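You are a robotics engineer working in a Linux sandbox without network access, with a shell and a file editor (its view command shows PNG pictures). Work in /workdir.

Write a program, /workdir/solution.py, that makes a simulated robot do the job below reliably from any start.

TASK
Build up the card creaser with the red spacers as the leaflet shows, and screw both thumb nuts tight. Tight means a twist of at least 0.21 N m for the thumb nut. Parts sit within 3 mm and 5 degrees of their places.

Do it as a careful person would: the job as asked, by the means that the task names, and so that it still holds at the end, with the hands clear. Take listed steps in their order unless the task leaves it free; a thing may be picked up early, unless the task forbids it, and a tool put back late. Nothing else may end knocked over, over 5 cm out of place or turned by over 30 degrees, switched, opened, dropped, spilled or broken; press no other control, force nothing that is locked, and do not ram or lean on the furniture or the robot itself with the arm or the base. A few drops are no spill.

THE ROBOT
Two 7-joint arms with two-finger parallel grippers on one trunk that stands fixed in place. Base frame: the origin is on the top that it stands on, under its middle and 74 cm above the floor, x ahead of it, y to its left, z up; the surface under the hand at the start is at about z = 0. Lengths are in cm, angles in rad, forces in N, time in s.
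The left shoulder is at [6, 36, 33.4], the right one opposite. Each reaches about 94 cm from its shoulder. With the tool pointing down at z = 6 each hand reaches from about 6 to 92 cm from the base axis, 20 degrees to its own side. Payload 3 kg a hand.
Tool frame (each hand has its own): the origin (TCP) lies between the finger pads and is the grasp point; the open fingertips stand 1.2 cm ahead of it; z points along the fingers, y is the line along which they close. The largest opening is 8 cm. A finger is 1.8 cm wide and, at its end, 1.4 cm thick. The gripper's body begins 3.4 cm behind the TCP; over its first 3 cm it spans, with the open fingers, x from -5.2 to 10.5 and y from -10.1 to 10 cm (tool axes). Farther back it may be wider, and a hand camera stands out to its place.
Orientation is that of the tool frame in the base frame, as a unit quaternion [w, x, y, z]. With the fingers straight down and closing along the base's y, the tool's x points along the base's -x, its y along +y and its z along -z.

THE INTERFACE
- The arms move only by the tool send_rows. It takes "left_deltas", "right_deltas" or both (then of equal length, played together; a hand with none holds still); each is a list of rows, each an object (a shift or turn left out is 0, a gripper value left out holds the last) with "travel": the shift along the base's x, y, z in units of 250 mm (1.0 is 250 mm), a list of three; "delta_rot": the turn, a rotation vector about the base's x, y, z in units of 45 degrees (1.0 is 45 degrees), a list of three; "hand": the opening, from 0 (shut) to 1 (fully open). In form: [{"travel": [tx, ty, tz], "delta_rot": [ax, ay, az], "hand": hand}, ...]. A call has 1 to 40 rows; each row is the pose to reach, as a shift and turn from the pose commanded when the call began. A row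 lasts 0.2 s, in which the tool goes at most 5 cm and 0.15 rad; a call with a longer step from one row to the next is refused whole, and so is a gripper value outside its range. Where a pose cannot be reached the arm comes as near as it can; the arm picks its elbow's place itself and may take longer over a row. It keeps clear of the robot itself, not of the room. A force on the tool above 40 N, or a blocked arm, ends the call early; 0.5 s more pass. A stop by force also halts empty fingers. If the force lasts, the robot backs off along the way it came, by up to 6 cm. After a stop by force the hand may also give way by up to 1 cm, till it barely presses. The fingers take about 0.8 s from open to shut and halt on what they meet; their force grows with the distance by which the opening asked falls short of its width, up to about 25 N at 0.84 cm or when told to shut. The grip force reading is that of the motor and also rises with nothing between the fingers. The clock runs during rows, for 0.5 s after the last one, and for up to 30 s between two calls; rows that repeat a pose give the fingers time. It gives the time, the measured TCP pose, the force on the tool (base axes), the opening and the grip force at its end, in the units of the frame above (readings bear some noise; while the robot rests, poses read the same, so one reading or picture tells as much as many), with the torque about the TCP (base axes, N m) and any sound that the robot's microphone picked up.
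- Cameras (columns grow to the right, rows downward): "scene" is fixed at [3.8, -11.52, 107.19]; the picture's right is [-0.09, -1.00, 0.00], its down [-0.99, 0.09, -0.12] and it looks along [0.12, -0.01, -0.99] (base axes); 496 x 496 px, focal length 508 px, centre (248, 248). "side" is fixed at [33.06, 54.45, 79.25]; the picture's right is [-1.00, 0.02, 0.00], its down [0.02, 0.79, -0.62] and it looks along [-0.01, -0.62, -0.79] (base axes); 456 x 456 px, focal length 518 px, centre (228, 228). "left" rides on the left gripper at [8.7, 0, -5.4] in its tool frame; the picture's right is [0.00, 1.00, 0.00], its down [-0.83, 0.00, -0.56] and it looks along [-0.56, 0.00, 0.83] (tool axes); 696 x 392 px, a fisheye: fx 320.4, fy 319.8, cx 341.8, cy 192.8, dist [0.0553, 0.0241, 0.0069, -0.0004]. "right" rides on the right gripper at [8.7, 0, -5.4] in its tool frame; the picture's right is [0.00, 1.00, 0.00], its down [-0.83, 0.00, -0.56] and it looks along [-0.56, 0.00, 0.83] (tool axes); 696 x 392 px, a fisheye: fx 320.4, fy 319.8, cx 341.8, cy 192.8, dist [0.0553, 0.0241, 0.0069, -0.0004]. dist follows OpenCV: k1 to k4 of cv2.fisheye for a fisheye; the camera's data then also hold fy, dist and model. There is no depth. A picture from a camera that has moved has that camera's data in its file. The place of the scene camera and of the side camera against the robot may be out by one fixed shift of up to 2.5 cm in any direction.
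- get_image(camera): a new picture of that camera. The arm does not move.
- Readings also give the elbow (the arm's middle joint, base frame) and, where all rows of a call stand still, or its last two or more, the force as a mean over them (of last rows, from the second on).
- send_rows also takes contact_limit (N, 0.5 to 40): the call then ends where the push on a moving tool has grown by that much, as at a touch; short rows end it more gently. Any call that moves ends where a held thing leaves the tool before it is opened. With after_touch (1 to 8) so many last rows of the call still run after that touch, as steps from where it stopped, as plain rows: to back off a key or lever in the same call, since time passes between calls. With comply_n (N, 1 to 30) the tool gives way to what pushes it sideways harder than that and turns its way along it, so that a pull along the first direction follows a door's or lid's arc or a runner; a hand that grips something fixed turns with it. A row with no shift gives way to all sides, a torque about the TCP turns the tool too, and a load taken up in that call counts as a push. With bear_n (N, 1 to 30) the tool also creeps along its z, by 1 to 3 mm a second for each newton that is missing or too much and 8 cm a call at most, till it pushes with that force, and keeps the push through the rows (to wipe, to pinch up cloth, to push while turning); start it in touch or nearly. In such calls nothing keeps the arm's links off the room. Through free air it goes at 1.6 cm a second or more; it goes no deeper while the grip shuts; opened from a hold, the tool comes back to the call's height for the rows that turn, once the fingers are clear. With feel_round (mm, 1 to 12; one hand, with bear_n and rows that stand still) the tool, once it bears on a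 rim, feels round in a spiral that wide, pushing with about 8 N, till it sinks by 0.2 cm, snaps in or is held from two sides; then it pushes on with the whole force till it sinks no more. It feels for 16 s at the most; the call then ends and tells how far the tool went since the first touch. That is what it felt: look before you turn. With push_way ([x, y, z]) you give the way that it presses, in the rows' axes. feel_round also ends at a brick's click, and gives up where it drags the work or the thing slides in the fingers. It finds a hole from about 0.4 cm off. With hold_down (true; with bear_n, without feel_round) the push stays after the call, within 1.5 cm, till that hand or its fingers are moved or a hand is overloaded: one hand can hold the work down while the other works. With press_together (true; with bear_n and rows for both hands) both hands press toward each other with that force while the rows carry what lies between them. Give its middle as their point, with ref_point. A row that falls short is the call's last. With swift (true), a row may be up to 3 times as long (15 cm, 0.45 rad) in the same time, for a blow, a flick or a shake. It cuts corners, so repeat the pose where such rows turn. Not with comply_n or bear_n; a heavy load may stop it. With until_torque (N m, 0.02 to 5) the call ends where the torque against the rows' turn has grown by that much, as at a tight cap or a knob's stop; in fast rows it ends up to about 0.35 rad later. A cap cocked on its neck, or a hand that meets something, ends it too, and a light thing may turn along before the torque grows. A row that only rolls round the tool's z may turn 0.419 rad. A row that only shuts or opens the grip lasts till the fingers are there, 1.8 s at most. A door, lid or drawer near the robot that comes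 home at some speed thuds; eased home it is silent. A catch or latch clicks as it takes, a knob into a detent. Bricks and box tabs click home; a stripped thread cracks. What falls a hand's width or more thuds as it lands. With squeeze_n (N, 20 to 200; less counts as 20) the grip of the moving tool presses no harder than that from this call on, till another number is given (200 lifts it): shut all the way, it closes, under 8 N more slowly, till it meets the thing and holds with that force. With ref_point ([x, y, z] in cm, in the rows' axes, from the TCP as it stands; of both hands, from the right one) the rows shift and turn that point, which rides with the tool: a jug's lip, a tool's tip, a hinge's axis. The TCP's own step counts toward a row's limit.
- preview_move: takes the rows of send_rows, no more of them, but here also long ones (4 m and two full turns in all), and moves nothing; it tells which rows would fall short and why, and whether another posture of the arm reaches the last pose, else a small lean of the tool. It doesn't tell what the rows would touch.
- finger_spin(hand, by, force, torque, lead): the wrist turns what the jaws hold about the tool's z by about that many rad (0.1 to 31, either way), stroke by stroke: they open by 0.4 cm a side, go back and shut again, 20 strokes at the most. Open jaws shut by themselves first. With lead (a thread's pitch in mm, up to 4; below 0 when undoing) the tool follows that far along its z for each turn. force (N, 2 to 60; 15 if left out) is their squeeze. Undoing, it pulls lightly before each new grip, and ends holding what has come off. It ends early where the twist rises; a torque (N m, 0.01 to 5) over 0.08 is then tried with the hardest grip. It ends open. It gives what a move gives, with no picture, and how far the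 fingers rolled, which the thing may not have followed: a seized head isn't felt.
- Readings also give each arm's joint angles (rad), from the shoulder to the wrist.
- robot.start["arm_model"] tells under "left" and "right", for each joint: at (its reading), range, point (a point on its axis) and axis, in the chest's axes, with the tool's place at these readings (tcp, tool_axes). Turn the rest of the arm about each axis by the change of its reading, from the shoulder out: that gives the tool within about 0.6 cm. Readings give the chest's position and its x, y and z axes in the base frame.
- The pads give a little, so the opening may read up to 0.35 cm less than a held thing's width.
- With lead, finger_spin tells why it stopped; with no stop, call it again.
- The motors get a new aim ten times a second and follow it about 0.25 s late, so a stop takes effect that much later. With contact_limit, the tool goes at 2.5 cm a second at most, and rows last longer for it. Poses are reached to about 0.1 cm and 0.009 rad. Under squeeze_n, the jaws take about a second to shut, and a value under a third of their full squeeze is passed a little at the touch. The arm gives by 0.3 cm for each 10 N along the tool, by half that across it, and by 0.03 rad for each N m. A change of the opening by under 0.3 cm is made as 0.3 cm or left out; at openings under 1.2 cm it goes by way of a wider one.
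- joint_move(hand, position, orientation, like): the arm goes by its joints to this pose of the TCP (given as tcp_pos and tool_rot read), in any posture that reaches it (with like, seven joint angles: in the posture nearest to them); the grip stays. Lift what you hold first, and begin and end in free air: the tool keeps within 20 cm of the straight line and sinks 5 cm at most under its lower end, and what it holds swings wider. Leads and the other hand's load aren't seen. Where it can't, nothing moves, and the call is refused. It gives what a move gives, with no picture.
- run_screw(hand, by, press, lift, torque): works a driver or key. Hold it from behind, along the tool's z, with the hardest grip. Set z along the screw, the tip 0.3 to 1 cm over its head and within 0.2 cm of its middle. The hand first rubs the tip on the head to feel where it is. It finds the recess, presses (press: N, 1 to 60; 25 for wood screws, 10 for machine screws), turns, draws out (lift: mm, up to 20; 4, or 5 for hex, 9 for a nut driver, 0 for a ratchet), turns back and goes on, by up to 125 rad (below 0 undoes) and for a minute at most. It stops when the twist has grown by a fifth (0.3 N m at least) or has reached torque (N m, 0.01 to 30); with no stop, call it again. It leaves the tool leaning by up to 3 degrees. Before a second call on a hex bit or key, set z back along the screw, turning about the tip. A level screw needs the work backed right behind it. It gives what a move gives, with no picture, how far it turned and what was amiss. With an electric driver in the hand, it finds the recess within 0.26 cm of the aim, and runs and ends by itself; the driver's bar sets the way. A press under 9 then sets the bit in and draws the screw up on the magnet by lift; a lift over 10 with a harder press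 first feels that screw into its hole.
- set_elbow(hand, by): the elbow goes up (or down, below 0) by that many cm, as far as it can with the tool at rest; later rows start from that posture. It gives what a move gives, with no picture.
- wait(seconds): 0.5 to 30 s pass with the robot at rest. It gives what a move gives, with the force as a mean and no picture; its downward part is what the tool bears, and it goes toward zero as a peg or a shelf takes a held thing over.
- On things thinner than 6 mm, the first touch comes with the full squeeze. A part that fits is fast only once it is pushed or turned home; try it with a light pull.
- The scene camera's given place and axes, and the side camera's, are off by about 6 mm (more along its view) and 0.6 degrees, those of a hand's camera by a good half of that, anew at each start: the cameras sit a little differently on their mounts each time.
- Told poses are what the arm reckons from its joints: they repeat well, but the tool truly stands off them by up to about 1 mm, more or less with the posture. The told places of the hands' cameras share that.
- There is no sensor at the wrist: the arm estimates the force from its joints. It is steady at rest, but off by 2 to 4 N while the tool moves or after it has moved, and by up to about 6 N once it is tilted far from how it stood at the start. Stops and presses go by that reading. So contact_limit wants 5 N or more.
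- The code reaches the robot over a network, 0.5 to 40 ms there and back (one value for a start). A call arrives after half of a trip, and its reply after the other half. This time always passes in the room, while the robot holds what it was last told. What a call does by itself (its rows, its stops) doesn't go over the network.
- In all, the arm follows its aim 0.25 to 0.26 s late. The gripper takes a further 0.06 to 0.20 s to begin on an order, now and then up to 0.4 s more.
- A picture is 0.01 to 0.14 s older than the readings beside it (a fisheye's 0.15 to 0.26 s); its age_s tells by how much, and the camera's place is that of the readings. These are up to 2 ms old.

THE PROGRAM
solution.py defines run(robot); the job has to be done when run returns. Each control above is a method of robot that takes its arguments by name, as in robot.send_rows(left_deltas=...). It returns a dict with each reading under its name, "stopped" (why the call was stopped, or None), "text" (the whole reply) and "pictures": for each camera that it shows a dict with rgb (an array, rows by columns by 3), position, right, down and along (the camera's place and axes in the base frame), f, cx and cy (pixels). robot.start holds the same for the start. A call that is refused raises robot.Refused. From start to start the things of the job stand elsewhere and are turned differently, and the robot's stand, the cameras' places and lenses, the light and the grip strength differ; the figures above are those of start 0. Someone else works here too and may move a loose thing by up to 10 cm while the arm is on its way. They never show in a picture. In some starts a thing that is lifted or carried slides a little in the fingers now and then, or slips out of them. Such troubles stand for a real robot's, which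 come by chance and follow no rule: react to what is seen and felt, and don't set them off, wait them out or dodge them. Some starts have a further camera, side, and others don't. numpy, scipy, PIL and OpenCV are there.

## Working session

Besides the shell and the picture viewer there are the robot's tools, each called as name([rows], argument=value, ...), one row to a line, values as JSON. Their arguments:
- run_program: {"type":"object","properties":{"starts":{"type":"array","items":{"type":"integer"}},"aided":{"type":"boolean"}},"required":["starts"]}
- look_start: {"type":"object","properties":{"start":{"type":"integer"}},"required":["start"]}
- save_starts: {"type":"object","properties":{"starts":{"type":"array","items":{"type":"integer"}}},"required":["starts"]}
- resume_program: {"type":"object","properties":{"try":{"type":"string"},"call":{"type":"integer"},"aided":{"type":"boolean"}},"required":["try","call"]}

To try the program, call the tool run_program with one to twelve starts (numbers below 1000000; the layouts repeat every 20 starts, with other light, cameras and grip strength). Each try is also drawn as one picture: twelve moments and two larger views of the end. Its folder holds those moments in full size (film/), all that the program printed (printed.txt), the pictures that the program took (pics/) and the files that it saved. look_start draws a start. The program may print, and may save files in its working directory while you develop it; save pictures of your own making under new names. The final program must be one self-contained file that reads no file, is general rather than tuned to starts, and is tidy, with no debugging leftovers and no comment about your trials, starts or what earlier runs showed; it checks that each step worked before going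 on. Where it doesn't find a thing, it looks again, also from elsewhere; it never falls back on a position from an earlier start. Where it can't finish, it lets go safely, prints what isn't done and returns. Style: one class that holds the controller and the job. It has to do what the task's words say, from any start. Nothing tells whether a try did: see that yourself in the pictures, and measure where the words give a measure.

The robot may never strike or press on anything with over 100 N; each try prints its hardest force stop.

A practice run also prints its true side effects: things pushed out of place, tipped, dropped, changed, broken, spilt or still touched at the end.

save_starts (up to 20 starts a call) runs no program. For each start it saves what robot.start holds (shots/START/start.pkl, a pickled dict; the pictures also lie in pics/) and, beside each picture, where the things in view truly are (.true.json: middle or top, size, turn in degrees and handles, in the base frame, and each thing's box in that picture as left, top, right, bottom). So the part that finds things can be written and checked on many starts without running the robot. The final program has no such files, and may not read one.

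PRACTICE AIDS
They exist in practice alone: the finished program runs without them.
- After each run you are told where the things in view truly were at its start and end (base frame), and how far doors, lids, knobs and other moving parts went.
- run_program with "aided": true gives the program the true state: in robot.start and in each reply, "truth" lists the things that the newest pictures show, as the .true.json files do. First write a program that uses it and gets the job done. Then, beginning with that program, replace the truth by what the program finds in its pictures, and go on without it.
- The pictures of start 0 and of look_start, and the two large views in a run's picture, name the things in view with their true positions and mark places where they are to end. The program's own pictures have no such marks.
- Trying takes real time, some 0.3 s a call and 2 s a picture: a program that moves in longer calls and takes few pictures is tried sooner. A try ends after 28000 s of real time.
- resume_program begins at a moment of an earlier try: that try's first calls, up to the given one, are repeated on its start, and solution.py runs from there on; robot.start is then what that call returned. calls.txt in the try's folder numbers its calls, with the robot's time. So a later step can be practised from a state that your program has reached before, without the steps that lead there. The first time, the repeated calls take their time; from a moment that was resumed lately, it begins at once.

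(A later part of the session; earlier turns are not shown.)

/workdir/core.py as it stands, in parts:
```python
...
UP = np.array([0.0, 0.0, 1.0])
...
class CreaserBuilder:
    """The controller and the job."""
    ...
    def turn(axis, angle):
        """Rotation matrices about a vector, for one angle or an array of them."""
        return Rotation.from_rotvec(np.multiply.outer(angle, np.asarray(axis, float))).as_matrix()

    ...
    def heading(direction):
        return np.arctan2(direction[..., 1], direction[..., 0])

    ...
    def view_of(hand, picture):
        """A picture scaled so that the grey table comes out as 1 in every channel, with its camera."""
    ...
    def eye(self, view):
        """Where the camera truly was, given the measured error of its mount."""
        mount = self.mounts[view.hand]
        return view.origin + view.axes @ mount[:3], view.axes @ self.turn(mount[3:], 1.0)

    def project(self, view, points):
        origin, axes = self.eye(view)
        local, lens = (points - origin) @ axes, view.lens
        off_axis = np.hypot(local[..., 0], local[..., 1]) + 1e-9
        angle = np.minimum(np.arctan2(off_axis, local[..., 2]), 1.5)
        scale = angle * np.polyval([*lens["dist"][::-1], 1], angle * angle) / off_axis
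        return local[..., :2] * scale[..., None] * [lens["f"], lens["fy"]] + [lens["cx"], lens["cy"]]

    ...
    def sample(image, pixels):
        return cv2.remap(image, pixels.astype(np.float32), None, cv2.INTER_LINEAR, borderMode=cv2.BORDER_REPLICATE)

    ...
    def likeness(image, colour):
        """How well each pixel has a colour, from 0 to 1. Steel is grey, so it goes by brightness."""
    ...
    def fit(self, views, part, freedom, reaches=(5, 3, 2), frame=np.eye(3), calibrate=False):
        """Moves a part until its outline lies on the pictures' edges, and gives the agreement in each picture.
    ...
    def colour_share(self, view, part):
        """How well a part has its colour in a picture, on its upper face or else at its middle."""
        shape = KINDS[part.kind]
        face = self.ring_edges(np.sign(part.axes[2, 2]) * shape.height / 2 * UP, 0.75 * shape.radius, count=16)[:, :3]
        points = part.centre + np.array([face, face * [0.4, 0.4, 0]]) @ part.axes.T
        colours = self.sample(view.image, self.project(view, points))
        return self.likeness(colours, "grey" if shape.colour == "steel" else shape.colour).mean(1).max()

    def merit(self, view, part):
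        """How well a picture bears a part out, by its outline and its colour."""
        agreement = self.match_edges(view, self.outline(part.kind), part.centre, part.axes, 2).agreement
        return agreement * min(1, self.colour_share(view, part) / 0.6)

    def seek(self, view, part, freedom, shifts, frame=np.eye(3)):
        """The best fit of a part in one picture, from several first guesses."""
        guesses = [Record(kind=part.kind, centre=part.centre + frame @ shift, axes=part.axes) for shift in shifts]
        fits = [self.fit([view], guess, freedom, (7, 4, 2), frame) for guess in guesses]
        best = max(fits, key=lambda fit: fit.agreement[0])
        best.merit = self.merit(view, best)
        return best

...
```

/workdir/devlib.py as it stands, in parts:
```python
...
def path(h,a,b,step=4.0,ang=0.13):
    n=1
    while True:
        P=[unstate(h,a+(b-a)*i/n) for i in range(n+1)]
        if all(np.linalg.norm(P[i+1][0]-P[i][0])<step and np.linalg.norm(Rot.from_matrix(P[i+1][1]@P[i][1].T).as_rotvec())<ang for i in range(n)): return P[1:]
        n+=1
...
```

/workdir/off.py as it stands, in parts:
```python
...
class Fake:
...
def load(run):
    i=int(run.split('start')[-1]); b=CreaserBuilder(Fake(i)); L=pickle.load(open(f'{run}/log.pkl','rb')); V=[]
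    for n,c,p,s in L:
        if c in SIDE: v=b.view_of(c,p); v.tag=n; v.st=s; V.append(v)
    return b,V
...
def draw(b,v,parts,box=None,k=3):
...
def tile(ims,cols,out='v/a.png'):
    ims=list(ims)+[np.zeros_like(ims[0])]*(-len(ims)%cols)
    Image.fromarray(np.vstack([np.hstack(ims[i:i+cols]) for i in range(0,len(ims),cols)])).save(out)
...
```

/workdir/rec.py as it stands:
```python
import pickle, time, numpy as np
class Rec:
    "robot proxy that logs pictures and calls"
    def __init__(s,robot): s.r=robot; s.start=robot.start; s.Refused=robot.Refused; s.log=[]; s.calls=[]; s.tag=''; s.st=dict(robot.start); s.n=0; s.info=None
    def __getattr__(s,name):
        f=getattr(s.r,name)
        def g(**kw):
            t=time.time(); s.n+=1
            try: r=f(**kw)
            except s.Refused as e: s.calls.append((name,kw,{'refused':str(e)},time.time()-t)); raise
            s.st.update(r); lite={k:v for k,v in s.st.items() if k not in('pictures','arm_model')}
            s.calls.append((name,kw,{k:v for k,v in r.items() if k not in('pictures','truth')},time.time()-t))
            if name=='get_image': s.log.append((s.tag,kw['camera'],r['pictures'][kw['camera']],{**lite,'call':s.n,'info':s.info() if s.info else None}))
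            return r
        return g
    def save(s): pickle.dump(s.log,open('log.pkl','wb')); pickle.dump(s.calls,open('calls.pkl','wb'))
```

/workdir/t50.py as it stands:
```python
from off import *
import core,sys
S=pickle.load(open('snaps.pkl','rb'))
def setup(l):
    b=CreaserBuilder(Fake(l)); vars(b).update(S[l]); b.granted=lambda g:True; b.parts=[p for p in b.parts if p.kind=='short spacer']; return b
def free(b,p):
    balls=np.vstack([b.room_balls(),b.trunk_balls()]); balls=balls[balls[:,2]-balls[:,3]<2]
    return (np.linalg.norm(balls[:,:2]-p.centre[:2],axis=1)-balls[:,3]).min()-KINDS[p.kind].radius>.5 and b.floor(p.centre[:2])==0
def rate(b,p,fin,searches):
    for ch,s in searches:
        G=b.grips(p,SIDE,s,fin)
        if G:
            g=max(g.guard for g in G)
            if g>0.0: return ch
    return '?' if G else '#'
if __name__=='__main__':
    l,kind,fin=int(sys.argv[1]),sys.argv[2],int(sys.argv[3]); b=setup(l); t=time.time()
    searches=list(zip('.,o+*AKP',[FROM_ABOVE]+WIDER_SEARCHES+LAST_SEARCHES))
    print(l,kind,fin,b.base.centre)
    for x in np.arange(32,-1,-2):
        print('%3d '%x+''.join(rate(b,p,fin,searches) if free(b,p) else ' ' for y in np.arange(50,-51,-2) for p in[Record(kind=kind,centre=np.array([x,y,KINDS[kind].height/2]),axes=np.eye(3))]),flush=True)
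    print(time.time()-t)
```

```bash
cd /workdir; ls runs/047_start201/pics/*.png | xargs -n1 basename | tr '\n' ' ' | tail -c 1500; echo; grep -n get_image runs/047_start201/calls.txt | wc -l; ls runs/047_start201/pics/*.png | wc -l; python3 - <<'E'
from PIL import Image
import glob
def sheet(fs,out):
    ims=[Image.open(f).convert('RGB') for f in fs]
    W=Image.new('RGB',(696*2,392*((len(ims)+1)//2)))
    for i,im in enumerate(ims): W.paste(im,(696*(i%2),392*(i//2)))
    W.save(out)
p='runs/047_start201/pics/'
q='runs/047_start203/pics/'
sheet([p+'623_right.png',p+'627_right.png',p+'682_right.png',q+'582_right.png',q+'586_right.png',q+'643_right.png'],'/tmp/s1.png')
E
```

```text
_right.png 341_right.png 344_right.png 353_right.png 357_right.png 362_right.png 365_right.png 371_right.png 378_right.png 382_right.png 388_right.png 392_right.png 395_right.png 398_right.png 408_right.png 414_right.png 418_right.png 421_right.png 428_right.png 435_right.png 438_right.png 446_left.png 450_left.png 453_left.png 458_left.png 465_left.png 469_left.png 473_left.png 477_left.png 480_left.png 483_left.png 490_left.png 498_right.png 502_right.png 505_right.png 511_right.png 518_right.png 521_right.png 528_right.png 532_right.png 535_right.png 538_right.png 545_right.png 549_right.png 553_right.png 557_right.png 563_right.png 570_right.png 573_right.png 577_right.png 583_left.png 587_left.png 590_left.png 595_right.png 598_right.png 601_right.png 605_right.png 609_right.png 612_right.png 615_right.png 623_right.png 627_right.png 633_left.png 636_left.png 639_left.png 644_right.png 647_right.png 651_right.png 654_right.png 657_right.png 661_right.png 667_left.png 670_left.png 674_left.png 682_right.png 688_right.png 691_right.png 694_right.png 699_left.png 702_left.png 705_left.png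 709_left.png 712_left.png 716_left.png 722_right.png 725_right.png 729_right.png 736_left.png 740_left.png 743_left.png 746_left.png 753_left.png 761_right.png 765_right.png 768_right.png 774_right.png 782_right.png 785_right.png 791_right.png 795_right.png 798_right.png 804_right.png 831_right.png 834_right.png 841_left.png 845_left.png 848_left.png 853_left.png 880_left.png 883_left.png 
177
181
```

View /tmp/s1.png

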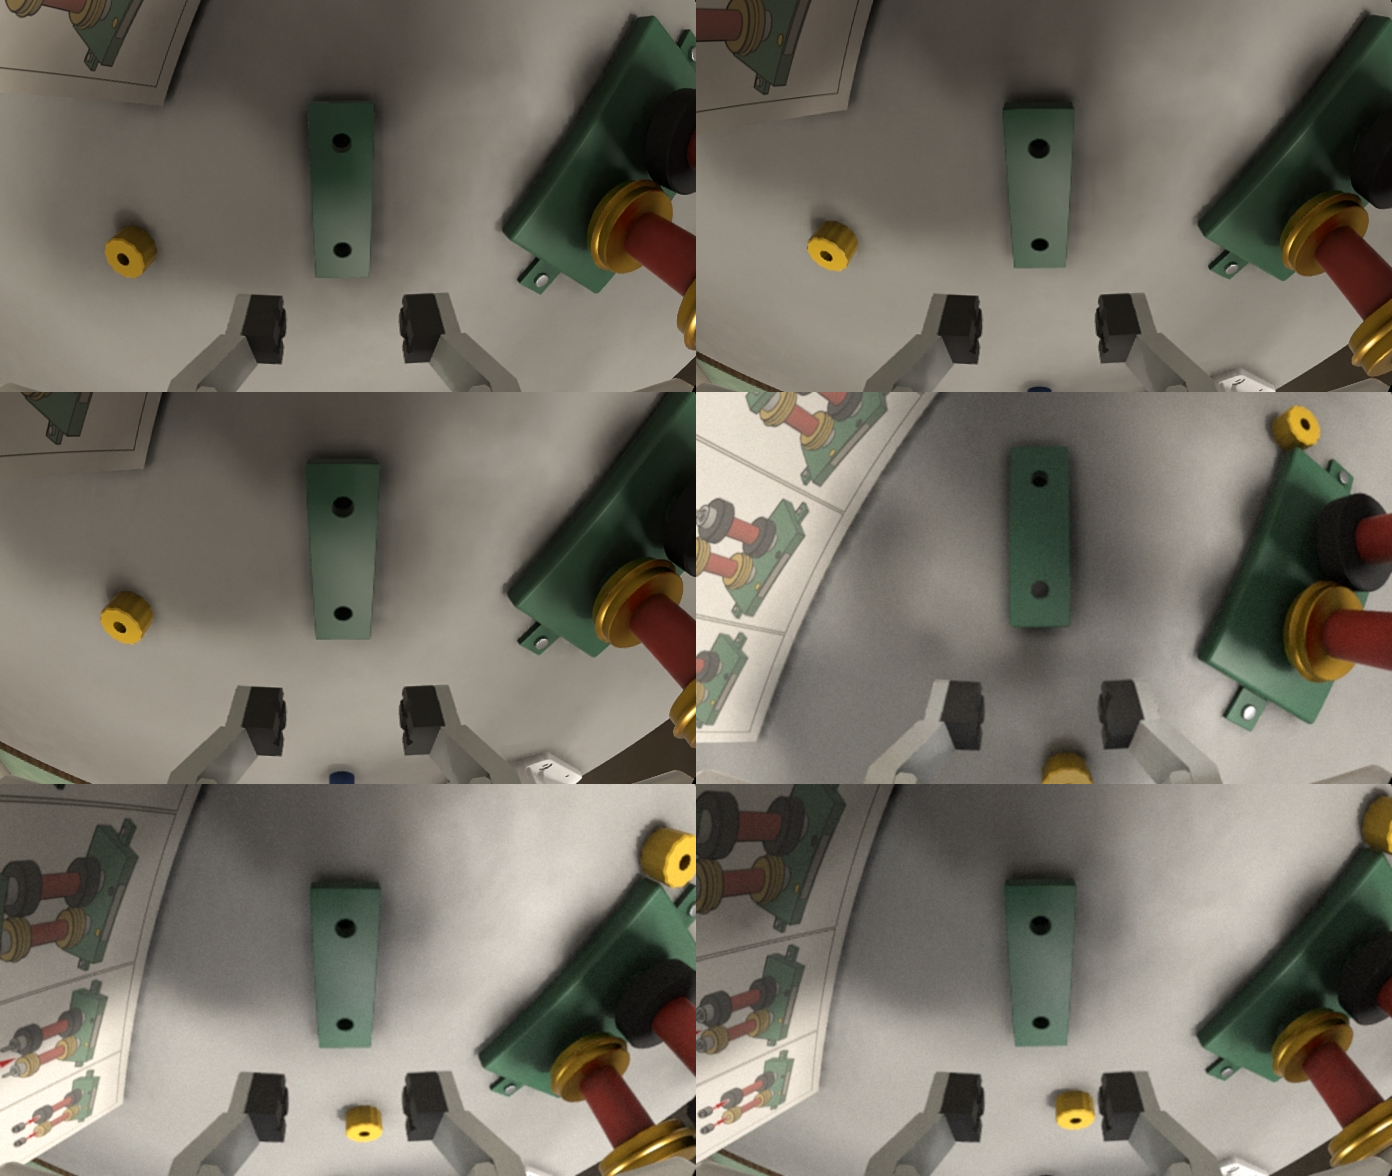

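```bash
cd /workdir; ls; ls src; cat ed1.py; cat runs/047_start201/pics/627_right.json; cat build.sh; grep -n "def colour_share" -A10 src/*.py | head -20
```

```text
__pycache__
basepos.py
bases.json
build.sh
cal
camlib.py
core.py
core_before13.py
core_before21.py
dev.py
devlib.py
devwrap.py
ed1.py
ed10.py
ed11.py
ed12.py
ed13.py
ed14.py
ed15.py
ed16.py
ed17.py
ed18.py
ed19.py
ed2.py
ed20.py
ed21.py
ed22.py
ed23.py
ed24.py
ed25.py
ed26.py
ed27.py
ed28.py
ed29.py
ed3.py
ed30.py
ed31.py
ed4.py
ed5.py
ed6.py
ed7.py
ed8.py
ed9.py
exp1.py
exp10.py
exp11.py
exp12.py
exp13.py
exp14.py
exp2.py
exp3.py
exp4.py
exp5.py
exp6.py
exp7.py
exp8.py
exp9.py
fallback1.py
final1.py
final2.py
final3.py
fitplate.py
kin.py
mkcal.py
mksurv.py
mont.py
o0.pkl
o1.pkl
o1.txt
o2.txt
off.py
oracle_in.pkl
ov.py
pics
plantest.py
prof.py
rec.py
runs
short.sh
shots
snaps.pkl
solution.py
src
start0
surv
t1.py
t10.py
t11.py
t12.py
t13.py
t14.py
t15.py
t16.py
t17.py
t18.py
t19.py
t2.py
t20.py
t21.py
t22.py
t23.py
t24.py
t25.py
t26.py
t27.py
t28.py
t29.py
t3.py
t30.py
t31.py
t32.py
t33.py
t34.py
t35.py
t36.py
t37.py
t38.py
t39.py
t4.py
t40.py
t41.py
t42.py
t43.py
t44.py
t45.py
t46.py
t47.py
t48.py
t49.py
t5.py
t50.py
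t51.py
t52.py
t53.py
t54.py
t55.py
t56.py
t6.py
t7.py
t8.py
t9.py
tri.py
truth.py
v
vis.py
x.pkl
00_head.py
10_motion.py
20_vision.py
25_find.py
30_plan.py
35_survey.py
40_job.py
import re,glob
def find(test):
    fs=[f for f in sorted(glob.glob('src/*.py')) if test(open(f).read())]; assert len(fs)==1,fs; return fs[0]
def sub(*x):
    a,b=x[-2:]
    try: f=find(lambda s:a in s)
    except AssertionError as e: raise SystemExit(f'sub {a!r} {e}')
    s=open(f).read(); assert s.count(a)==1,(f,a,s.count(a)); open(f,'w').write(s.replace(a,b))
def method(*x):
    name,new=x[-2:]; f=find(lambda s:'    def '+name+'(' in s)
    s=open(f).read(); m=re.search(r'^(    @\w+\n)?    def '+name+r'\(.*?(?=^\n*    (?:def |@|# -----)|^\n*def |^\n*\Z)',s,re.S|re.M); assert m,name
    open(f,'w').write(s[:m.start()]+new.strip('\n')+('\n' if new.strip() else '')+s[m.end()+(0 if new.strip() else 1):])
{"position": [41.92, 9.35, 13.76], "right": [-0.8696, -0.4937, -0.0036], "down": [-0.4095, 0.7173, 0.5637], "along": [-0.2758, 0.4917, -0.8259], "f": 320.4, "cx": 341.8, "cy": 192.8, "fy": 319.8, "dist": [0.0553, 0.0241, 0.0069, -0.0004], "model": "fisheye", "age_s": 0.202}cat src/*.py > core.py
src/20_vision.py:174:    def colour_share(self, view, part):
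src/20_vision.py-175-        """How well a part has its colour in a picture, on its upper face or else at its middle."""
src/20_vision.py-176-        shape = KINDS[part.kind]
src/20_vision.py-177-        face = self.ring_edges(np.sign(part.axes[2, 2]) * shape.height / 2 * UP, 0.75 * shape.radius, count=16)[:, :3]
src/20_vision.py-178-        points = part.centre + np.array([face, face * [0.4, 0.4, 0]]) @ part.axes.T
src/20_vision.py-179-        colours = self.sample(view.image, self.project(view, points))
src/20_vision.py-180-        return self.likeness(colours, "grey" if shape.colour == "steel" else shape.colour).mean(1).max()
src/20_vision.py-181-
src/20_vision.py-182-    def merit(self, view, part):
src/20_vision.py-183-        """How well a picture bears a part out, by its outline and its colour."""
src/20_vision.py-184-        agreement = self.match_edges(view, self.outline(part.kind), part.centre, part.axes, 2).agreement
```

```bash
cd /workdir; cat off.py; cat t56.py | head -60; cat devlib.py | head -80; cat devwrap.py
```

```text
import pickle,glob,numpy as np,cv2,time
from core import *
from PIL import Image
np.set_printoptions(precision=2,suppress=True,linewidth=170)
NAME={'steel collar':'collar','creasing wheel':'wheel','rubber roller':'roller','long spacer':'spacer','short spacer':'short spacer','shaft bridge':'bridge','thumb nut':'nut'}
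class Fake:
    def __init__(s,i): s.start=pickle.load(open(f'/workdir/shots/{i%20}/start.pkl','rb'))
def load(run):
    i=int(run.split('start')[-1]); b=CreaserBuilder(Fake(i)); L=pickle.load(open(f'{run}/log.pkl','rb')); V=[]
    for n,c,p,s in L:
        if c in SIDE: v=b.view_of(c,p); v.tag=n; v.st=s; V.append(v)
    return b,V
def truths(V):
    T=[]
    for v in V:
        for t in v.st.get('truth',[]):
            if not any(u['name']==t['name'] and np.allclose(u['centre'],t['centre'],atol=.5) for u in T): T.append(t)
    return T
def draw(b,v,parts,box=None,k=3):
    im=cv2.resize(v.lens['rgb'],None,fx=k,fy=k,interpolation=cv2.INTER_CUBIC)
    for p in parts:
        m=b.match_edges(v,b.outline(p.kind),p.centre,p.axes,2)
        for P,col,r in((b.project(v,m.points@p.axes.T+p.centre),(255,0,255),18),(m.pixels,(0,255,255),12)):
            for q in P: cv2.circle(im,tuple((((q+.5)*k-.5)*16).astype(int)),r,col,-1,cv2.LINE_AA,4)
    if box is not None:
        c=b.project(v,parts[0].centre).astype(int); x=int(np.clip(c[0]-box[0]//2,0,696-box[0])); y=int(np.clip(c[1]-box[1]//2,0,392-box[1])); im=im[y*k:(y+box[1])*k,x*k:(x+box[0])*k]
    return im
def tile(ims,cols,out='v/a.png'):
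    ims=list(ims)+[np.zeros_like(ims[0])]*(-len(ims)%cols)
    Image.fromarray(np.vstack([np.hstack(ims[i:i+cols]) for i in range(0,len(ims),cols)])).save(out)
SURV=sorted(glob.glob('runs/01[34]_start*'))
def load2(run):
    b,V=load(run); b.mounts=V[-1].st['info']['mounts']; b.base=V[-1].st['info']['base']; return b,V
def zoom(b,v,P,size=(200,150),k=4):
    c=b.project(v,np.array(P,float)).astype(int); x=int(np.clip(c[0]-size[0]//2,0,696-size[0])); y=int(np.clip(c[1]-size[1]//2,0,392-size[1]))
    return cv2.resize(v.lens['rgb'][y:y+size[1],x:x+size[0]],None,fx=k,fy=k,interpolation=cv2.INTER_CUBIC)
def surv(n):
    run,P,snap,T=pickle.load(open(f'/workdir/surv/{n}.pkl','rb')); b=CreaserBuilder(Fake(int(run.split('start')[-1]))); vars(b).update(snap); b.held=None
    for t in T: t['kind']=NAME[t['name']]; t['c']=np.array(t['centre'],float); t['tl']=min(t['tilt'],180-t['tilt'])
    return b,[b.view_of(c,p) for c,p in P],T
def tiltof(p): return np.degrees(np.arccos(min(1,abs(p.axes[2,2]))))
from t50 import *
b=setup(0)
for s in b.seats[:9]: s.filled=True
c=np.array([5.5,2.3,1.4]); balls=b.room_balls(); things=np.vstack([balls,b.trunk_balls()])
for yaw in np.arange(0,360,15):
  row=[]
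  for tilt in (-24,-12,0,12,24,35,45,52,60,68):
    A=b.tool_axes(np.radians(yaw),np.radians(tilt)); best=None
    for out in (0,.7,1.2):
        P=c+out*np.array([np.cos(.39),np.sin(.39),0]); P[2]=max(1.5,b.least_height(np.radians(tilt)))
        stops=np.array([P-k*A[:,2] for k in (0,1.75,4.2,7)]); AA=np.array([A]*4)
        g=b.hand_gap(stops,AA,2.4,things).min()
        for hand in SIDE:
            guards,for_arm=b.obstacles(hand,balls[:0],b.parked[b.other(hand)])
            for sw in (0,.5,-.5,1,-1):
                j,r=b.inverse(hand,stops[[0,3]],AA[:2],sw)
                ag=b.arm_gap(hand,j,np.vstack([for_arm,balls[balls[:,2]+balls[:,3]>3]])).min() if r.all() else -9
                k=(min(g,ag),g,ag,hand[0])
                if best is None or k>best: best=k
    row.append('%4.1f/%4.1f%s'%best[1:])
  print('%3d'%yaw,' '.join(row))
import numpy as np, pickle
from scipy.spatial.transform import Rotation as Rot
def q2R(q): return Rot.from_quat([q[1],q[2],q[3],q[0]]).as_matrix()
def R2q(R):
    x,y,z,w=Rot.from_matrix(R).as_quat(); return [float(w),float(x),float(y),float(z)]
DOWN=np.diag([-1.,1,-1])
def ori(yaw,tilt=0):
    # tilt>0: camera side goes up ; degrees
    return Rot.from_euler('z',yaw,degrees=True).as_matrix()@Rot.from_euler('y',tilt,degrees=True).as_matrix()@DOWN
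class Dev:
    def __init__(s,robot):
        s.r=robot; s.st=robot.start; s.n=0; s.log=[]
    def pose(s,h): return np.array(s.st[h+'_tcp_pos'],float),q2R(s.st[h+'_tool_rot'])
    def upd(s,r):
        s.st={**s.st,**r}
        pass
        return r
    def move(s,h,p,R=None,hand=None,step=4.0,**kw):
        p0,R0=s.pose(h); p=np.array(p,float)
        if R is None: R=R0
        rv=Rot.from_matrix(R@R0.T).as_rotvec()
        n=int(max(1,np.ceil(np.linalg.norm(p-p0)/step),np.ceil(np.linalg.norm(rv)/0.14)))
        rows=[]
        for i in range(1,n+1):
            row={'travel':list((p-p0)*i/n/25),'delta_rot':list(rv*i/n/(np.pi/4))}
            if hand is not None: row['hand']=hand
            rows.append(row)
        r=s.upd(s.r.send_rows(**{h+'_deltas':rows},**kw))
        p1,R1=s.pose(h)
        e=np.linalg.norm(p1-p); a=np.linalg.norm(Rot.from_matrix(R@R1.T).as_rotvec())
        pass
        return r
    def pic(s,c,name=None):
        r=s.r.get_image(camera=c); pic=r['pictures'][c]
        s.log.append((name,c,pic,{k:v for k,v in {**s.st,**r}.items() if k!='pictures'}))
        return pic
    def save(s): pickle.dump(s.log,open('log.pkl','wb'))
SH={'left':np.array([6,36.]),'right':np.array([6,-36.])}; SG={'left':1,'right':-1}
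def wrap(a): return (a+180)%360-180
def polar(h,p): d=np.array(p[:2])-SH[h]; return np.hypot(*d),np.degrees(np.arctan2(d[1],d[0]))
def yawtilt(R):
    yaw=np.degrees(np.arctan2(-R[0,1],R[1,1])); M=Rot.from_euler('z',-yaw,degrees=True).as_matrix()@R@DOWN
    return yaw,np.degrees(np.arctan2(M[0,2],M[0,0]))
def state(h,p,yaw,tilt):
    r,az=polar(h,p); return np.array([r,az,p[2],wrap(SG[h]*(yaw-az)+45)-45,tilt])
def unstate(h,s):
    return np.r_[SH[h]+s[0]*np.array([np.cos(np.radians(s[1])),np.sin(np.radians(s[1]))]),s[2]],ori(s[1]+SG[h]*s[3],s[4])
def path(h,a,b,step=4.0,ang=0.13):
    n=1
    while True:
        P=[unstate(h,a+(b-a)*i/n) for i in range(n+1)]
        if all(np.linalg.norm(P[i+1][0]-P[i][0])<step and np.linalg.norm(Rot.from_matrix(P[i+1][1]@P[i][1].T).as_rotvec())<ang for i in range(n)): return P[1:]
        n+=1
def rows(p0,R0,P):
    return [{'travel':list((p-p0)/25),'delta_rot':list(Rot.from_matrix(R@R0.T).as_rotvec()/(np.pi/4))} for p,R in P]
def go(d,h,p,yaw,tilt=0):
    p0,R0=d.pose(h); P=path(h,state(h,p0,*yawtilt(R0)),state(h,p,yaw,tilt))
    while P:
        c,P=P[:22],P[22:]
        if not P: c=c+[c[-1]]*2
        p0,R0=d.pose(h); r=d.upd(d.r.send_rows(**{h+'_deltas':rows(p0,R0,c)}))
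    e=np.linalg.norm(d.pose(h)[0]-p)
    if e>0.4: print('SHORT',h,p,yaw,d.pose(h)[0],[l for l in r['text'].split('\n') if 'reach' in l])
    return r
def shot(d,h,name):
    d.upd(d.r.wait(seconds=0.5)); return d.pic(h,name)
def brief(d,h,tag,r=None):
    s=d.st; extra=[l for l in s['text'].split('\n') if not l.startswith(('left_','right_','chest','t:','left joints','right joints'))]
    print(tag,s['t'],s[h+'_tcp_pos'],'F',s[h+'_force'],'Tz',s[h+'_torque'][2],'o',s[h+'_opening'],s[h+'_grip_force'],[e[:60] for e in extra if 'so far' not in e])
def grip(d,h,o,**kw):
    return d.upd(d.r.send_rows(**{h+'_deltas':[{'hand':o/8}]},**kw))
def near(d,name,xy):
    return min([t for t in d.st['truth'] if name in t['name']],key=lambda t:np.hypot(t['centre'][0]-xy[0],t['centre'][1]-xy[1]))
import sys; sys.path.insert(0,'/workdir')
import dev
def run(robot): dev.main(robot)
```

```bash
cd /workdir; export OMP_NUM_THREADS=1; cat > t57.py <<'E'
from off import *
import json
def pic(f):
    d=json.load(open(f.replace('.png','.json'))); d['rgb']=np.array(Image.open(f).convert('RGB')); return d
if __name__=='__main__':
  b=CreaserBuilder(Fake(1))
  for f in ['047_start201/pics/623_right','047_start201/pics/627_right','047_start201/pics/682_right','047_start203/pics/582_right','047_start203/pics/586_right','047_start203/pics/643_right']:
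    v=b.view_of('right',pic('runs/'+f+'.png'))
    # find holes by dark blobs along middle column
    g=v.lens['rgb'].mean(2)
    best=None
    A=v.axes; yaw=b.heading(A[:,1])
    for d in np.arange(2,14,0.7):
        c=v.origin*[1,1,0]+d*np.r_[np.cos(yaw),np.sin(yaw),0]+[0,0,.5]
        for off in (0,.4,-.4):
            p=b.fit([v],Record(kind='bridge',centre=c+off*A[:,0],axes=b.turn(UP,yaw)),[.3,.3,0,0,0,.1],(7,4,2))
            if best is None or p.agreement[0]>best.agreement[0]: best=p
    print(f,best.centre,best.agreement,b.colour_share(v,best),b.merit(v,best))
    pts=best.centre+np.array([[x,0,.5] for x in (-4.2,-3.6,-2,-1,0,1,2,3.6,4.2)])@best.axes.T
    col=b.sample(v.image,b.project(v,pts[None])); print(b.likeness(col,'green'),col[0,4])
E
python3 t57.py
```

```text
047_start201/pics/623_right [37.43 17.35  0.5 ] [0.75] 0.88214666 0.7465277777777778
[[1.   1.   1.   1.   0.85 0.3  0.26 0.24 0.18]] [0.52 0.68 0.59]
047_start201/pics/627_right [37.4  17.35  0.5 ] [0.61] 0.24047041 0.24492354691028598
[[1.   0.76 0.26 0.19 0.09 0.26 0.33 0.5  0.57]] [0.76 0.85 0.82]
047_start201/pics/682_right [37.42 17.38  0.5 ] [0.73] 0.2435836 0.29743135823971695
[[1.   1.   0.67 0.26 0.22 0.13 0.15 0.25 0.35]] [0.71 0.82 0.77]
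047_start203/pics/582_right [36.58 18.03  0.5 ] [0.34] 0.14286742 0.08163851840155466
[[1.   1.   1.   0.41 0.   0.   0.   0.   0.  ]] [0.61 0.59 0.6 ]
047_start203/pics/586_right [39.39 13.11  0.5 ] [0.76] 0.07217286 0.09188673458993435
[[0.99 0.7  0.15 0.02 0.   0.   0.17 0.58 0.69]] [0.68 0.79 0.76]
047_start203/pics/643_right [39.4  15.14  0.5 ] [0.75] 0.18430299 0.22931216388112968
[[1.   0.89 0.26 0.   0.08 0.1  0.27 0.5  0.83]] [0.65 0.75 0.72]
```

```bash
cd /workdir; python3 - <<'E'
from PIL import Image
def sheet(fs,out):
    ims=[Image.open(f).convert('RGB') for f in fs]
    W=Image.new('RGB',(696*2,392*((len(ims)+1)//2)))
    for i,im in enumerate(ims): W.paste(im,(696*(i%2),392*(i//2)))
    W.save(out)
p='runs/047_start199/pics/'
import glob,os
fs=sorted(glob.glob(p+'*.png'))
print(' '.join(os.path.basename(f)[:-4] for f in fs))
sheet([p+'508_left.png',p+'586_left.png',p+'640_left.png'],'/tmp/s1.png')
E
for n in 508 586 640; do cut -c1-170 runs/047_start199/pics/${n}_left.json; echo; done
```

```text
000_left 000_right 000_scene 000_side 007_left 011_left 014_left 020_right 024_right 028_right 032_right 035_right 038_right 042_right 045_right 049_right 052_right 060_left 063_left 067_left 070_left 074_left 086_right 091_right 094_right 101_right 109_right 113_right 117_right 122_right 125_right 132_right 140_right 143_right 149_right 156_left 159_left 163_left 168_right 172_right 175_right 187_left 191_left 194_left 197_left 207_left 217_right 221_right 225_right 231_right 239_right 242_right 251_left 255_left 258_left 264_left 271_left 275_left 280_left 284_left 287_left 290_left 299_left 306_right 311_right 314_right 320_right 328_right 331_right 337_left 341_left 344_left 348_left 357_left 362_left 367_left 370_left 375_left 382_left 386_left 395_right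 399_right 402_right 406_right 415_right 419_right 423_right 427_right 433_right 440_right 443_right 449_right 453_right 456_right 462_right 470_right 473_right 477_right 481_right 484_right 489_right 497_right 500_right 508_left 514_left 517_left 521_left 526_right 529_right 532_right 538_left 541_left 544_left 549_right 552_right 555_right 559_right 562_right 566_right 572_left 575_left 579_left 586_left 592_right 595_right 598_right 603_left 606_left 609_left 613_left 616_left 620_left 626_right 629_right 633_right 640_left 645_left 648_left 651_left 656_right 659_right 662_right 666_right 669_right 673_right 679_left 682_left 686_left 697_right 701_right 704_right 707_right 716_right 722_right 726_right 729_right 735_right 743_right 746_right 750_right 754_right 757_right 763_right 770_right 773_right 777_right 781_right 784_right 789_right 816_right 819_right 827_left 831_left 834_left 837_left 847_left 853_left 857_left 860_left 865_left 891_left 894_left
{"position": [5.44, 19.34, 16.45], "right": [0.8666, 0.4989, 0.002], "down": [0.4904, -0.8511, -0.1877], "along": [-0.0919, 0.1636, -0.9823], "f": 320.4, "cx": 341.8, "cy

{"position": [5.47, 19.43, 16.45], "right": [0.8675, 0.4975, 0.0008], "down": [0.489, -0.8523, -0.1857], "along": [-0.0917, 0.1615, -0.9827], "f": 320.4, "cx": 341.8, "cy

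{"position": [38.61, -28.73, 10.34], "right": [-0.2515, -0.9679, 0.0019], "down": [-0.5646, 0.1483, 0.8119], "along": [-0.786, 0.2031, -0.5838], "f": 320.4, "cx": 341.8, 
```

View /tmp/s1.png

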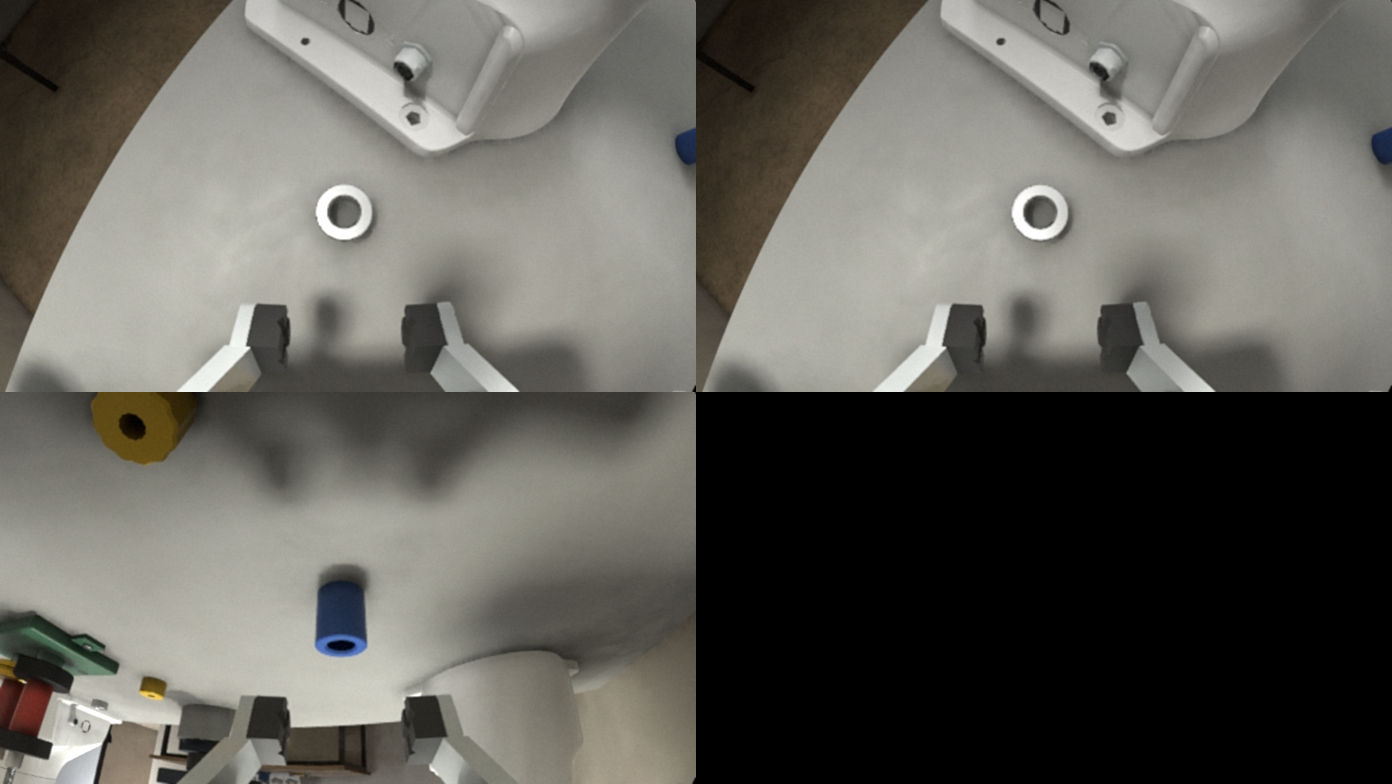

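```bash
cd /workdir; export OMP_NUM_THREADS=1; cat > t58.py <<'E'
from t57 import *
b=CreaserBuilder(Fake(19)); ims=[]
for f in ['047_start199/pics/508_left','047_start199/pics/586_left']:
    v=b.view_of('left',pic('runs/'+f+'.png'))
    d=v.axes@[ (344-341.8)/320,(212-192.8)/320,1]; c=v.origin+d*(1.2-v.origin[2])/d[2]; c[2]=.6
    for sh in ([0,0,0],[.3,0,0],[0,.3,0],[.5,.5,0]):
        p=b.seek(v,Record(kind='collar',centre=c+sh,axes=np.eye(3)),[.3,.3,0,0,0,0],[(0,0,0)])
        print(f,p.centre,p.agreement,b.colour_share(v,p),p.merit)
    ims.append(draw(b,v,[p],(120,120),5))
tile(ims,2)
E
python3 t58.py
```

```text
047_start199/pics/508_left [ 4.55 21.14  0.6 ] [0.3] 1.0 0.3002481389578164
047_start199/pics/508_left [ 4.55 21.14  0.6 ] [0.29] 1.0 0.2903225806451613
047_start199/pics/508_left [ 4.55 21.14  0.6 ] [0.29] 1.0 0.2903225806451613
047_start199/pics/508_left [ 4.94 21.62  0.6 ] [0.18] 1.0 0.17777777777777778
047_start199/pics/586_left [ 4.58 21.18  0.6 ] [0.29] 1.0 0.2853598014888337
047_start199/pics/586_left [ 4.58 21.18  0.6 ] [0.27] 1.0 0.2679900744416873
047_start199/pics/586_left [ 4.58 21.18  0.6 ] [0.29] 1.0 0.2878411910669975
047_start199/pics/586_left [ 4.99 21.64  0.6 ] [0.23] 1.0 0.2271604938271605
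```

View /workdir/v/a.png

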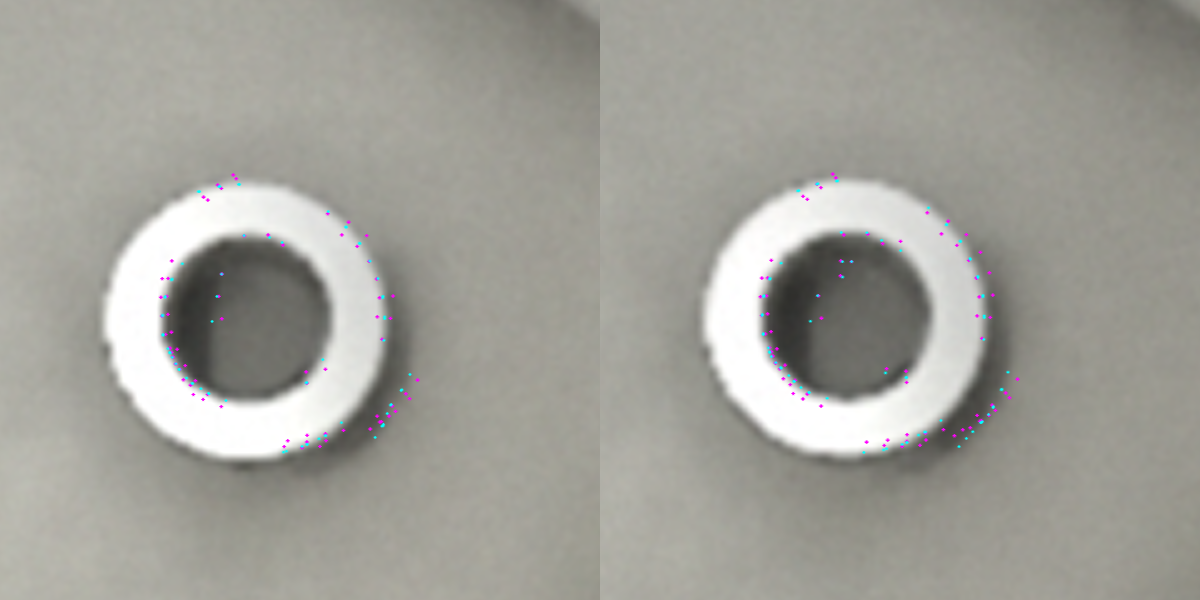

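```bash
cd /workdir; export OMP_NUM_THREADS=1; sed -i 's/for sh in (.*):/for sh in ([0,0,0],):/' t58.py; python3 t58.py
```

```text
047_start199/pics/508_left [ 4.55 21.14  0.6 ] [0.3] 1.0 0.3002481389578164
047_start199/pics/586_left [ 4.58 21.18  0.6 ] [0.29] 1.0 0.2853598014888337
```

View /workdir/v/a.png

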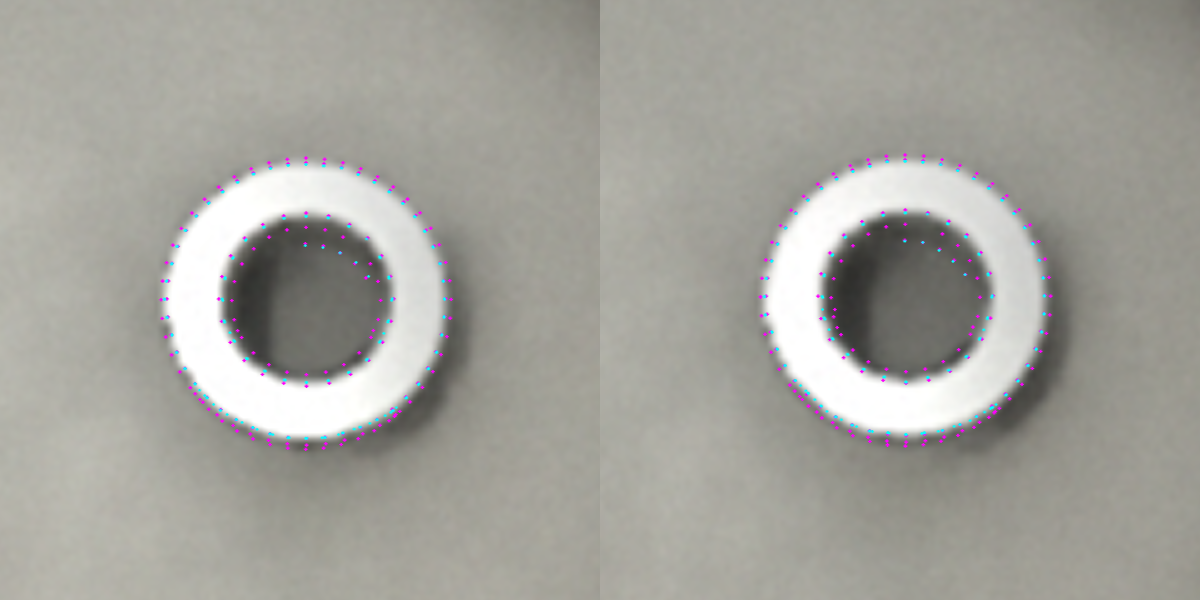

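```bash
cd /workdir; cat runs/04[0-7]_start*/printed.txt | grep -a Setback | sed 's/\[.*\]//' | sort | uniq -c | sort -rn; ls -d runs/04[0-7]_start* | wc -l; for r in $(seq -w 30 47); do n=$(ls runs/0${r}_start*/log.pkl 2>/dev/null | wc -l); m=$(ls -d runs/0${r}_start* 2>/dev/null| wc -l); echo -n "$r:$n/$m "; done; echo; cat dev.py | head -80; du -sh runs; df -h . | tail -1
```

```text
     12 Setback: no hand gets at a collar.
      8 Setback: the collar slipped out of the fingers.
      7  Setback: the wheel slipped out of the fingers.
      7  Setback: the collar slipped out of the fingers.
      6 Setback: the collar is not between the fingers.
      6 Setback: the collar is no longer where it was.
      5 Setback: the bridge is no longer where it was.
      5  Setback: the collar is not between the fingers.
      4 Setback: the wheel slipped out of the fingers.
      4  Setback: the spacer slipped out of the fingers.
      3 Setback: the wheel is no longer where it was.
      3 Setback: the spacer slipped out of the fingers.
      3  Setback: the roller slipped out of the fingers.
      2 Setback: the roller is not between the fingers.
      2 .
      2  Setback: the nut slipped out of the fingers.
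      2  Setback: the nut slides over the thread, so it is upside down.
      2  Setback: the bridge slipped out of the fingers.
      2  Setback: the bridge is no longer where it was.
      1 Setback: the wheel is not between the fingers.
      1 Setback: the spacer is no longer where it was.
      1 Setback: the roller slipped out of the fingers.
      1 Setback: the right arm has no clear way to .
      1 Setback: the nut does not get tight.
      1 Setback: the left arm has no clear way to .
      1 Setback: the bridge slipped out of the fingers.
      1  Setback: the roller is not between the fingers.
      1  Setback: the nut is not between the fingers.
      1  Setback: the collar is not where it was put.
      1  Setback: the collar is no longer where it was.
59
30:1/1 31:4/4 32:8/8 33:0/1 34:12/12 35:8/8 36:0/12 37:1/1 38:1/1 39:4/4 40:1/1 41:12/12 42:0/12 43:0/1 44:0/1 45:12/12 46:8/8 47:0/12 
import sys,time,pickle,inspect,traceback,builtins
sys.path.insert(0,'/workdir')
import core
from core import *
from rec import Rec
np.set_printoptions(precision=2,suppress=True,linewidth=200)
TRACE=['survey','take_aim','pick','set_down','bring_out','thread_on','inspect_hold','tighten','height_on_shaft','caught','lower','settle','recover','clear_round_base']
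class Dev(CreaserBuilder):
    def __init__(s,robot):
        s.rec=Rec(robot); s.lines=[]; super().__init__(s.rec); s.lines=[]; s.t0=time.time(); s.fits=[]
        s.rec.info=lambda:dict(mounts=dict(s.mounts),base=s.base,held=s.held and Record(**vars(s.held)),aims=dict(s.aims),seat=sum(x.filled for x in s.seats),snap=pickle.dumps({k:v for k,v in vars(s).items() if k in('mounts','parts','base','leaflet','seats','aims','held','turned_down','in_doubt','commanded','phantoms','last_kind','setbacks')}))
    def say(s,*a): s.lines.append(f"[{s.rec.n} t{s.state['t']:.0f} r{time.time()-s.t0:.0f}] "+' '.join(str(x) for x in a))
    def look(s,hand):
        s.rec.tag=inspect.stack()[1].function; v=super().look(hand); v.n=len(s.rec.log)-1; return v
    def call(s,control,**k):
        r=super().call(control,**k)
        if r.get('stopped') or control=='finger_spin':
            h=k.get('hand') or [x for x in SIDE if x+'_deltas' in k][0]
            s.say('   ',control,'STOP',str(r.get('stopped'))[:70],s.pose(h)[0],r.get(h+'_force'),r.get('fingers rolled',[l for l in r['text'].split('\n') if 'rolled' in l] or ''),'open',s.opening(h))
        snd=[l for l in r.get('text','').split('\n') if l.startswith(('sound','heard'))]
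        if snd: s.say('    SOUND',snd)
        return r
    def fit(s,views,part,freedom,reaches=(5,3,2),frame=np.eye(3),calibrate=False):
        f=super().fit(views,part,freedom,reaches,frame,calibrate); who=inspect.stack()[1].function
        if who in('take','inspect_hold'):
            s.say('    fit',who,[v.n for v in views],f.centre,'d',(f.centre-part.centre)@frame*10,'rot',np.degrees(Rotation.from_matrix(frame.T@f.axes@part.axes.T@frame).as_rotvec()).round(1),f.agreement)
        return f
    def seek(s,view,part,freedom,shifts,frame=np.eye(3)):
        f=super().seek(view,part,freedom,shifts,frame); who=inspect.stack()[1].function
        s.say('    seek',who,view.n,f.centre,'d',(f.centre-part.centre)@frame*10,'rot',np.degrees(Rotation.from_matrix(frame.T@f.axes@part.axes.T@frame).as_rotvec()).round(1),f.agreement,round(f.merit,2)); return f
    def survey(s):
        super().survey(); s.say('SURVEY',s.base.centre,{k[0][0]+str(k[1]):(v*10).round(1).tolist() for k,v in s.aims.items()},'missing',s.missing(),' '.join(f"{p.kind[:3]}{'' if s.upright(p) else '~'}{p.centre[0]:.1f},{p.centre[1]:.1f}/{p.merit:.2f}" for p in s.parts))
    def take(s,part,g):
        s.say('PICK',part.kind,part.centre,g.hand,np.degrees([g.yaw,g.tilt]).round(),'gap %.1f guard %.1f'%(g.gap,g.guard),'up',part.axes[2,2].round(2)); super().take(part,g); s.say('  held',s.held.centre,'open',s.opening(g.hand))
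    def inspect_seat(s,hand,seat):
        p=super().inspect_seat(hand,seat); s.say('  SEAT',seat.kind,p and (((p.centre-seat.centre)*10).round(1).tolist(),p.agreement.round(2).tolist(),round(float(p.merit),2))); return p
    def set_down(s): super().set_down(); s.say("  SETDOWN",s.parts[-1].centre,"up",s.parts[-1].axes[2,2].round(2))
    def thread_on(s,seat):
        super().thread_on(seat); s.say('  ON',seat.kind,seat.sides,s.pose(s.held.hand)[0],'err',(s.pose(s.held.hand)[0]-s.seated_pose(seat)[0])*10)
def main(robot,cls=Dev,job=None):
    b=cls(robot)
    def pr(*a): b.say('>>>',*a); builtins.print(f'[{b.rec.n}]',*a)
    core.print=pr
    try: job(b) if job else b.build()
    except Exception: tb=traceback.format_exc(); b.say(tb); builtins.print(tb[-900:])
    open('trace.txt','w').write('\n'.join(b.lines)+'\n'); b.rec.save(); builtins.print('real %.0f s'%(time.time()-b.t0))
def resumed(robot,layout):
    import pickle
    s=pickle.load(open(f'/workdir/shots/{layout%20}/start.pkl','rb'))
    for k in('arm_model','chest position'): robot.start.setdefault(k,s[k])
    return robot
19G	runs
/dev/vda        252G   21G   61G  26% /
```

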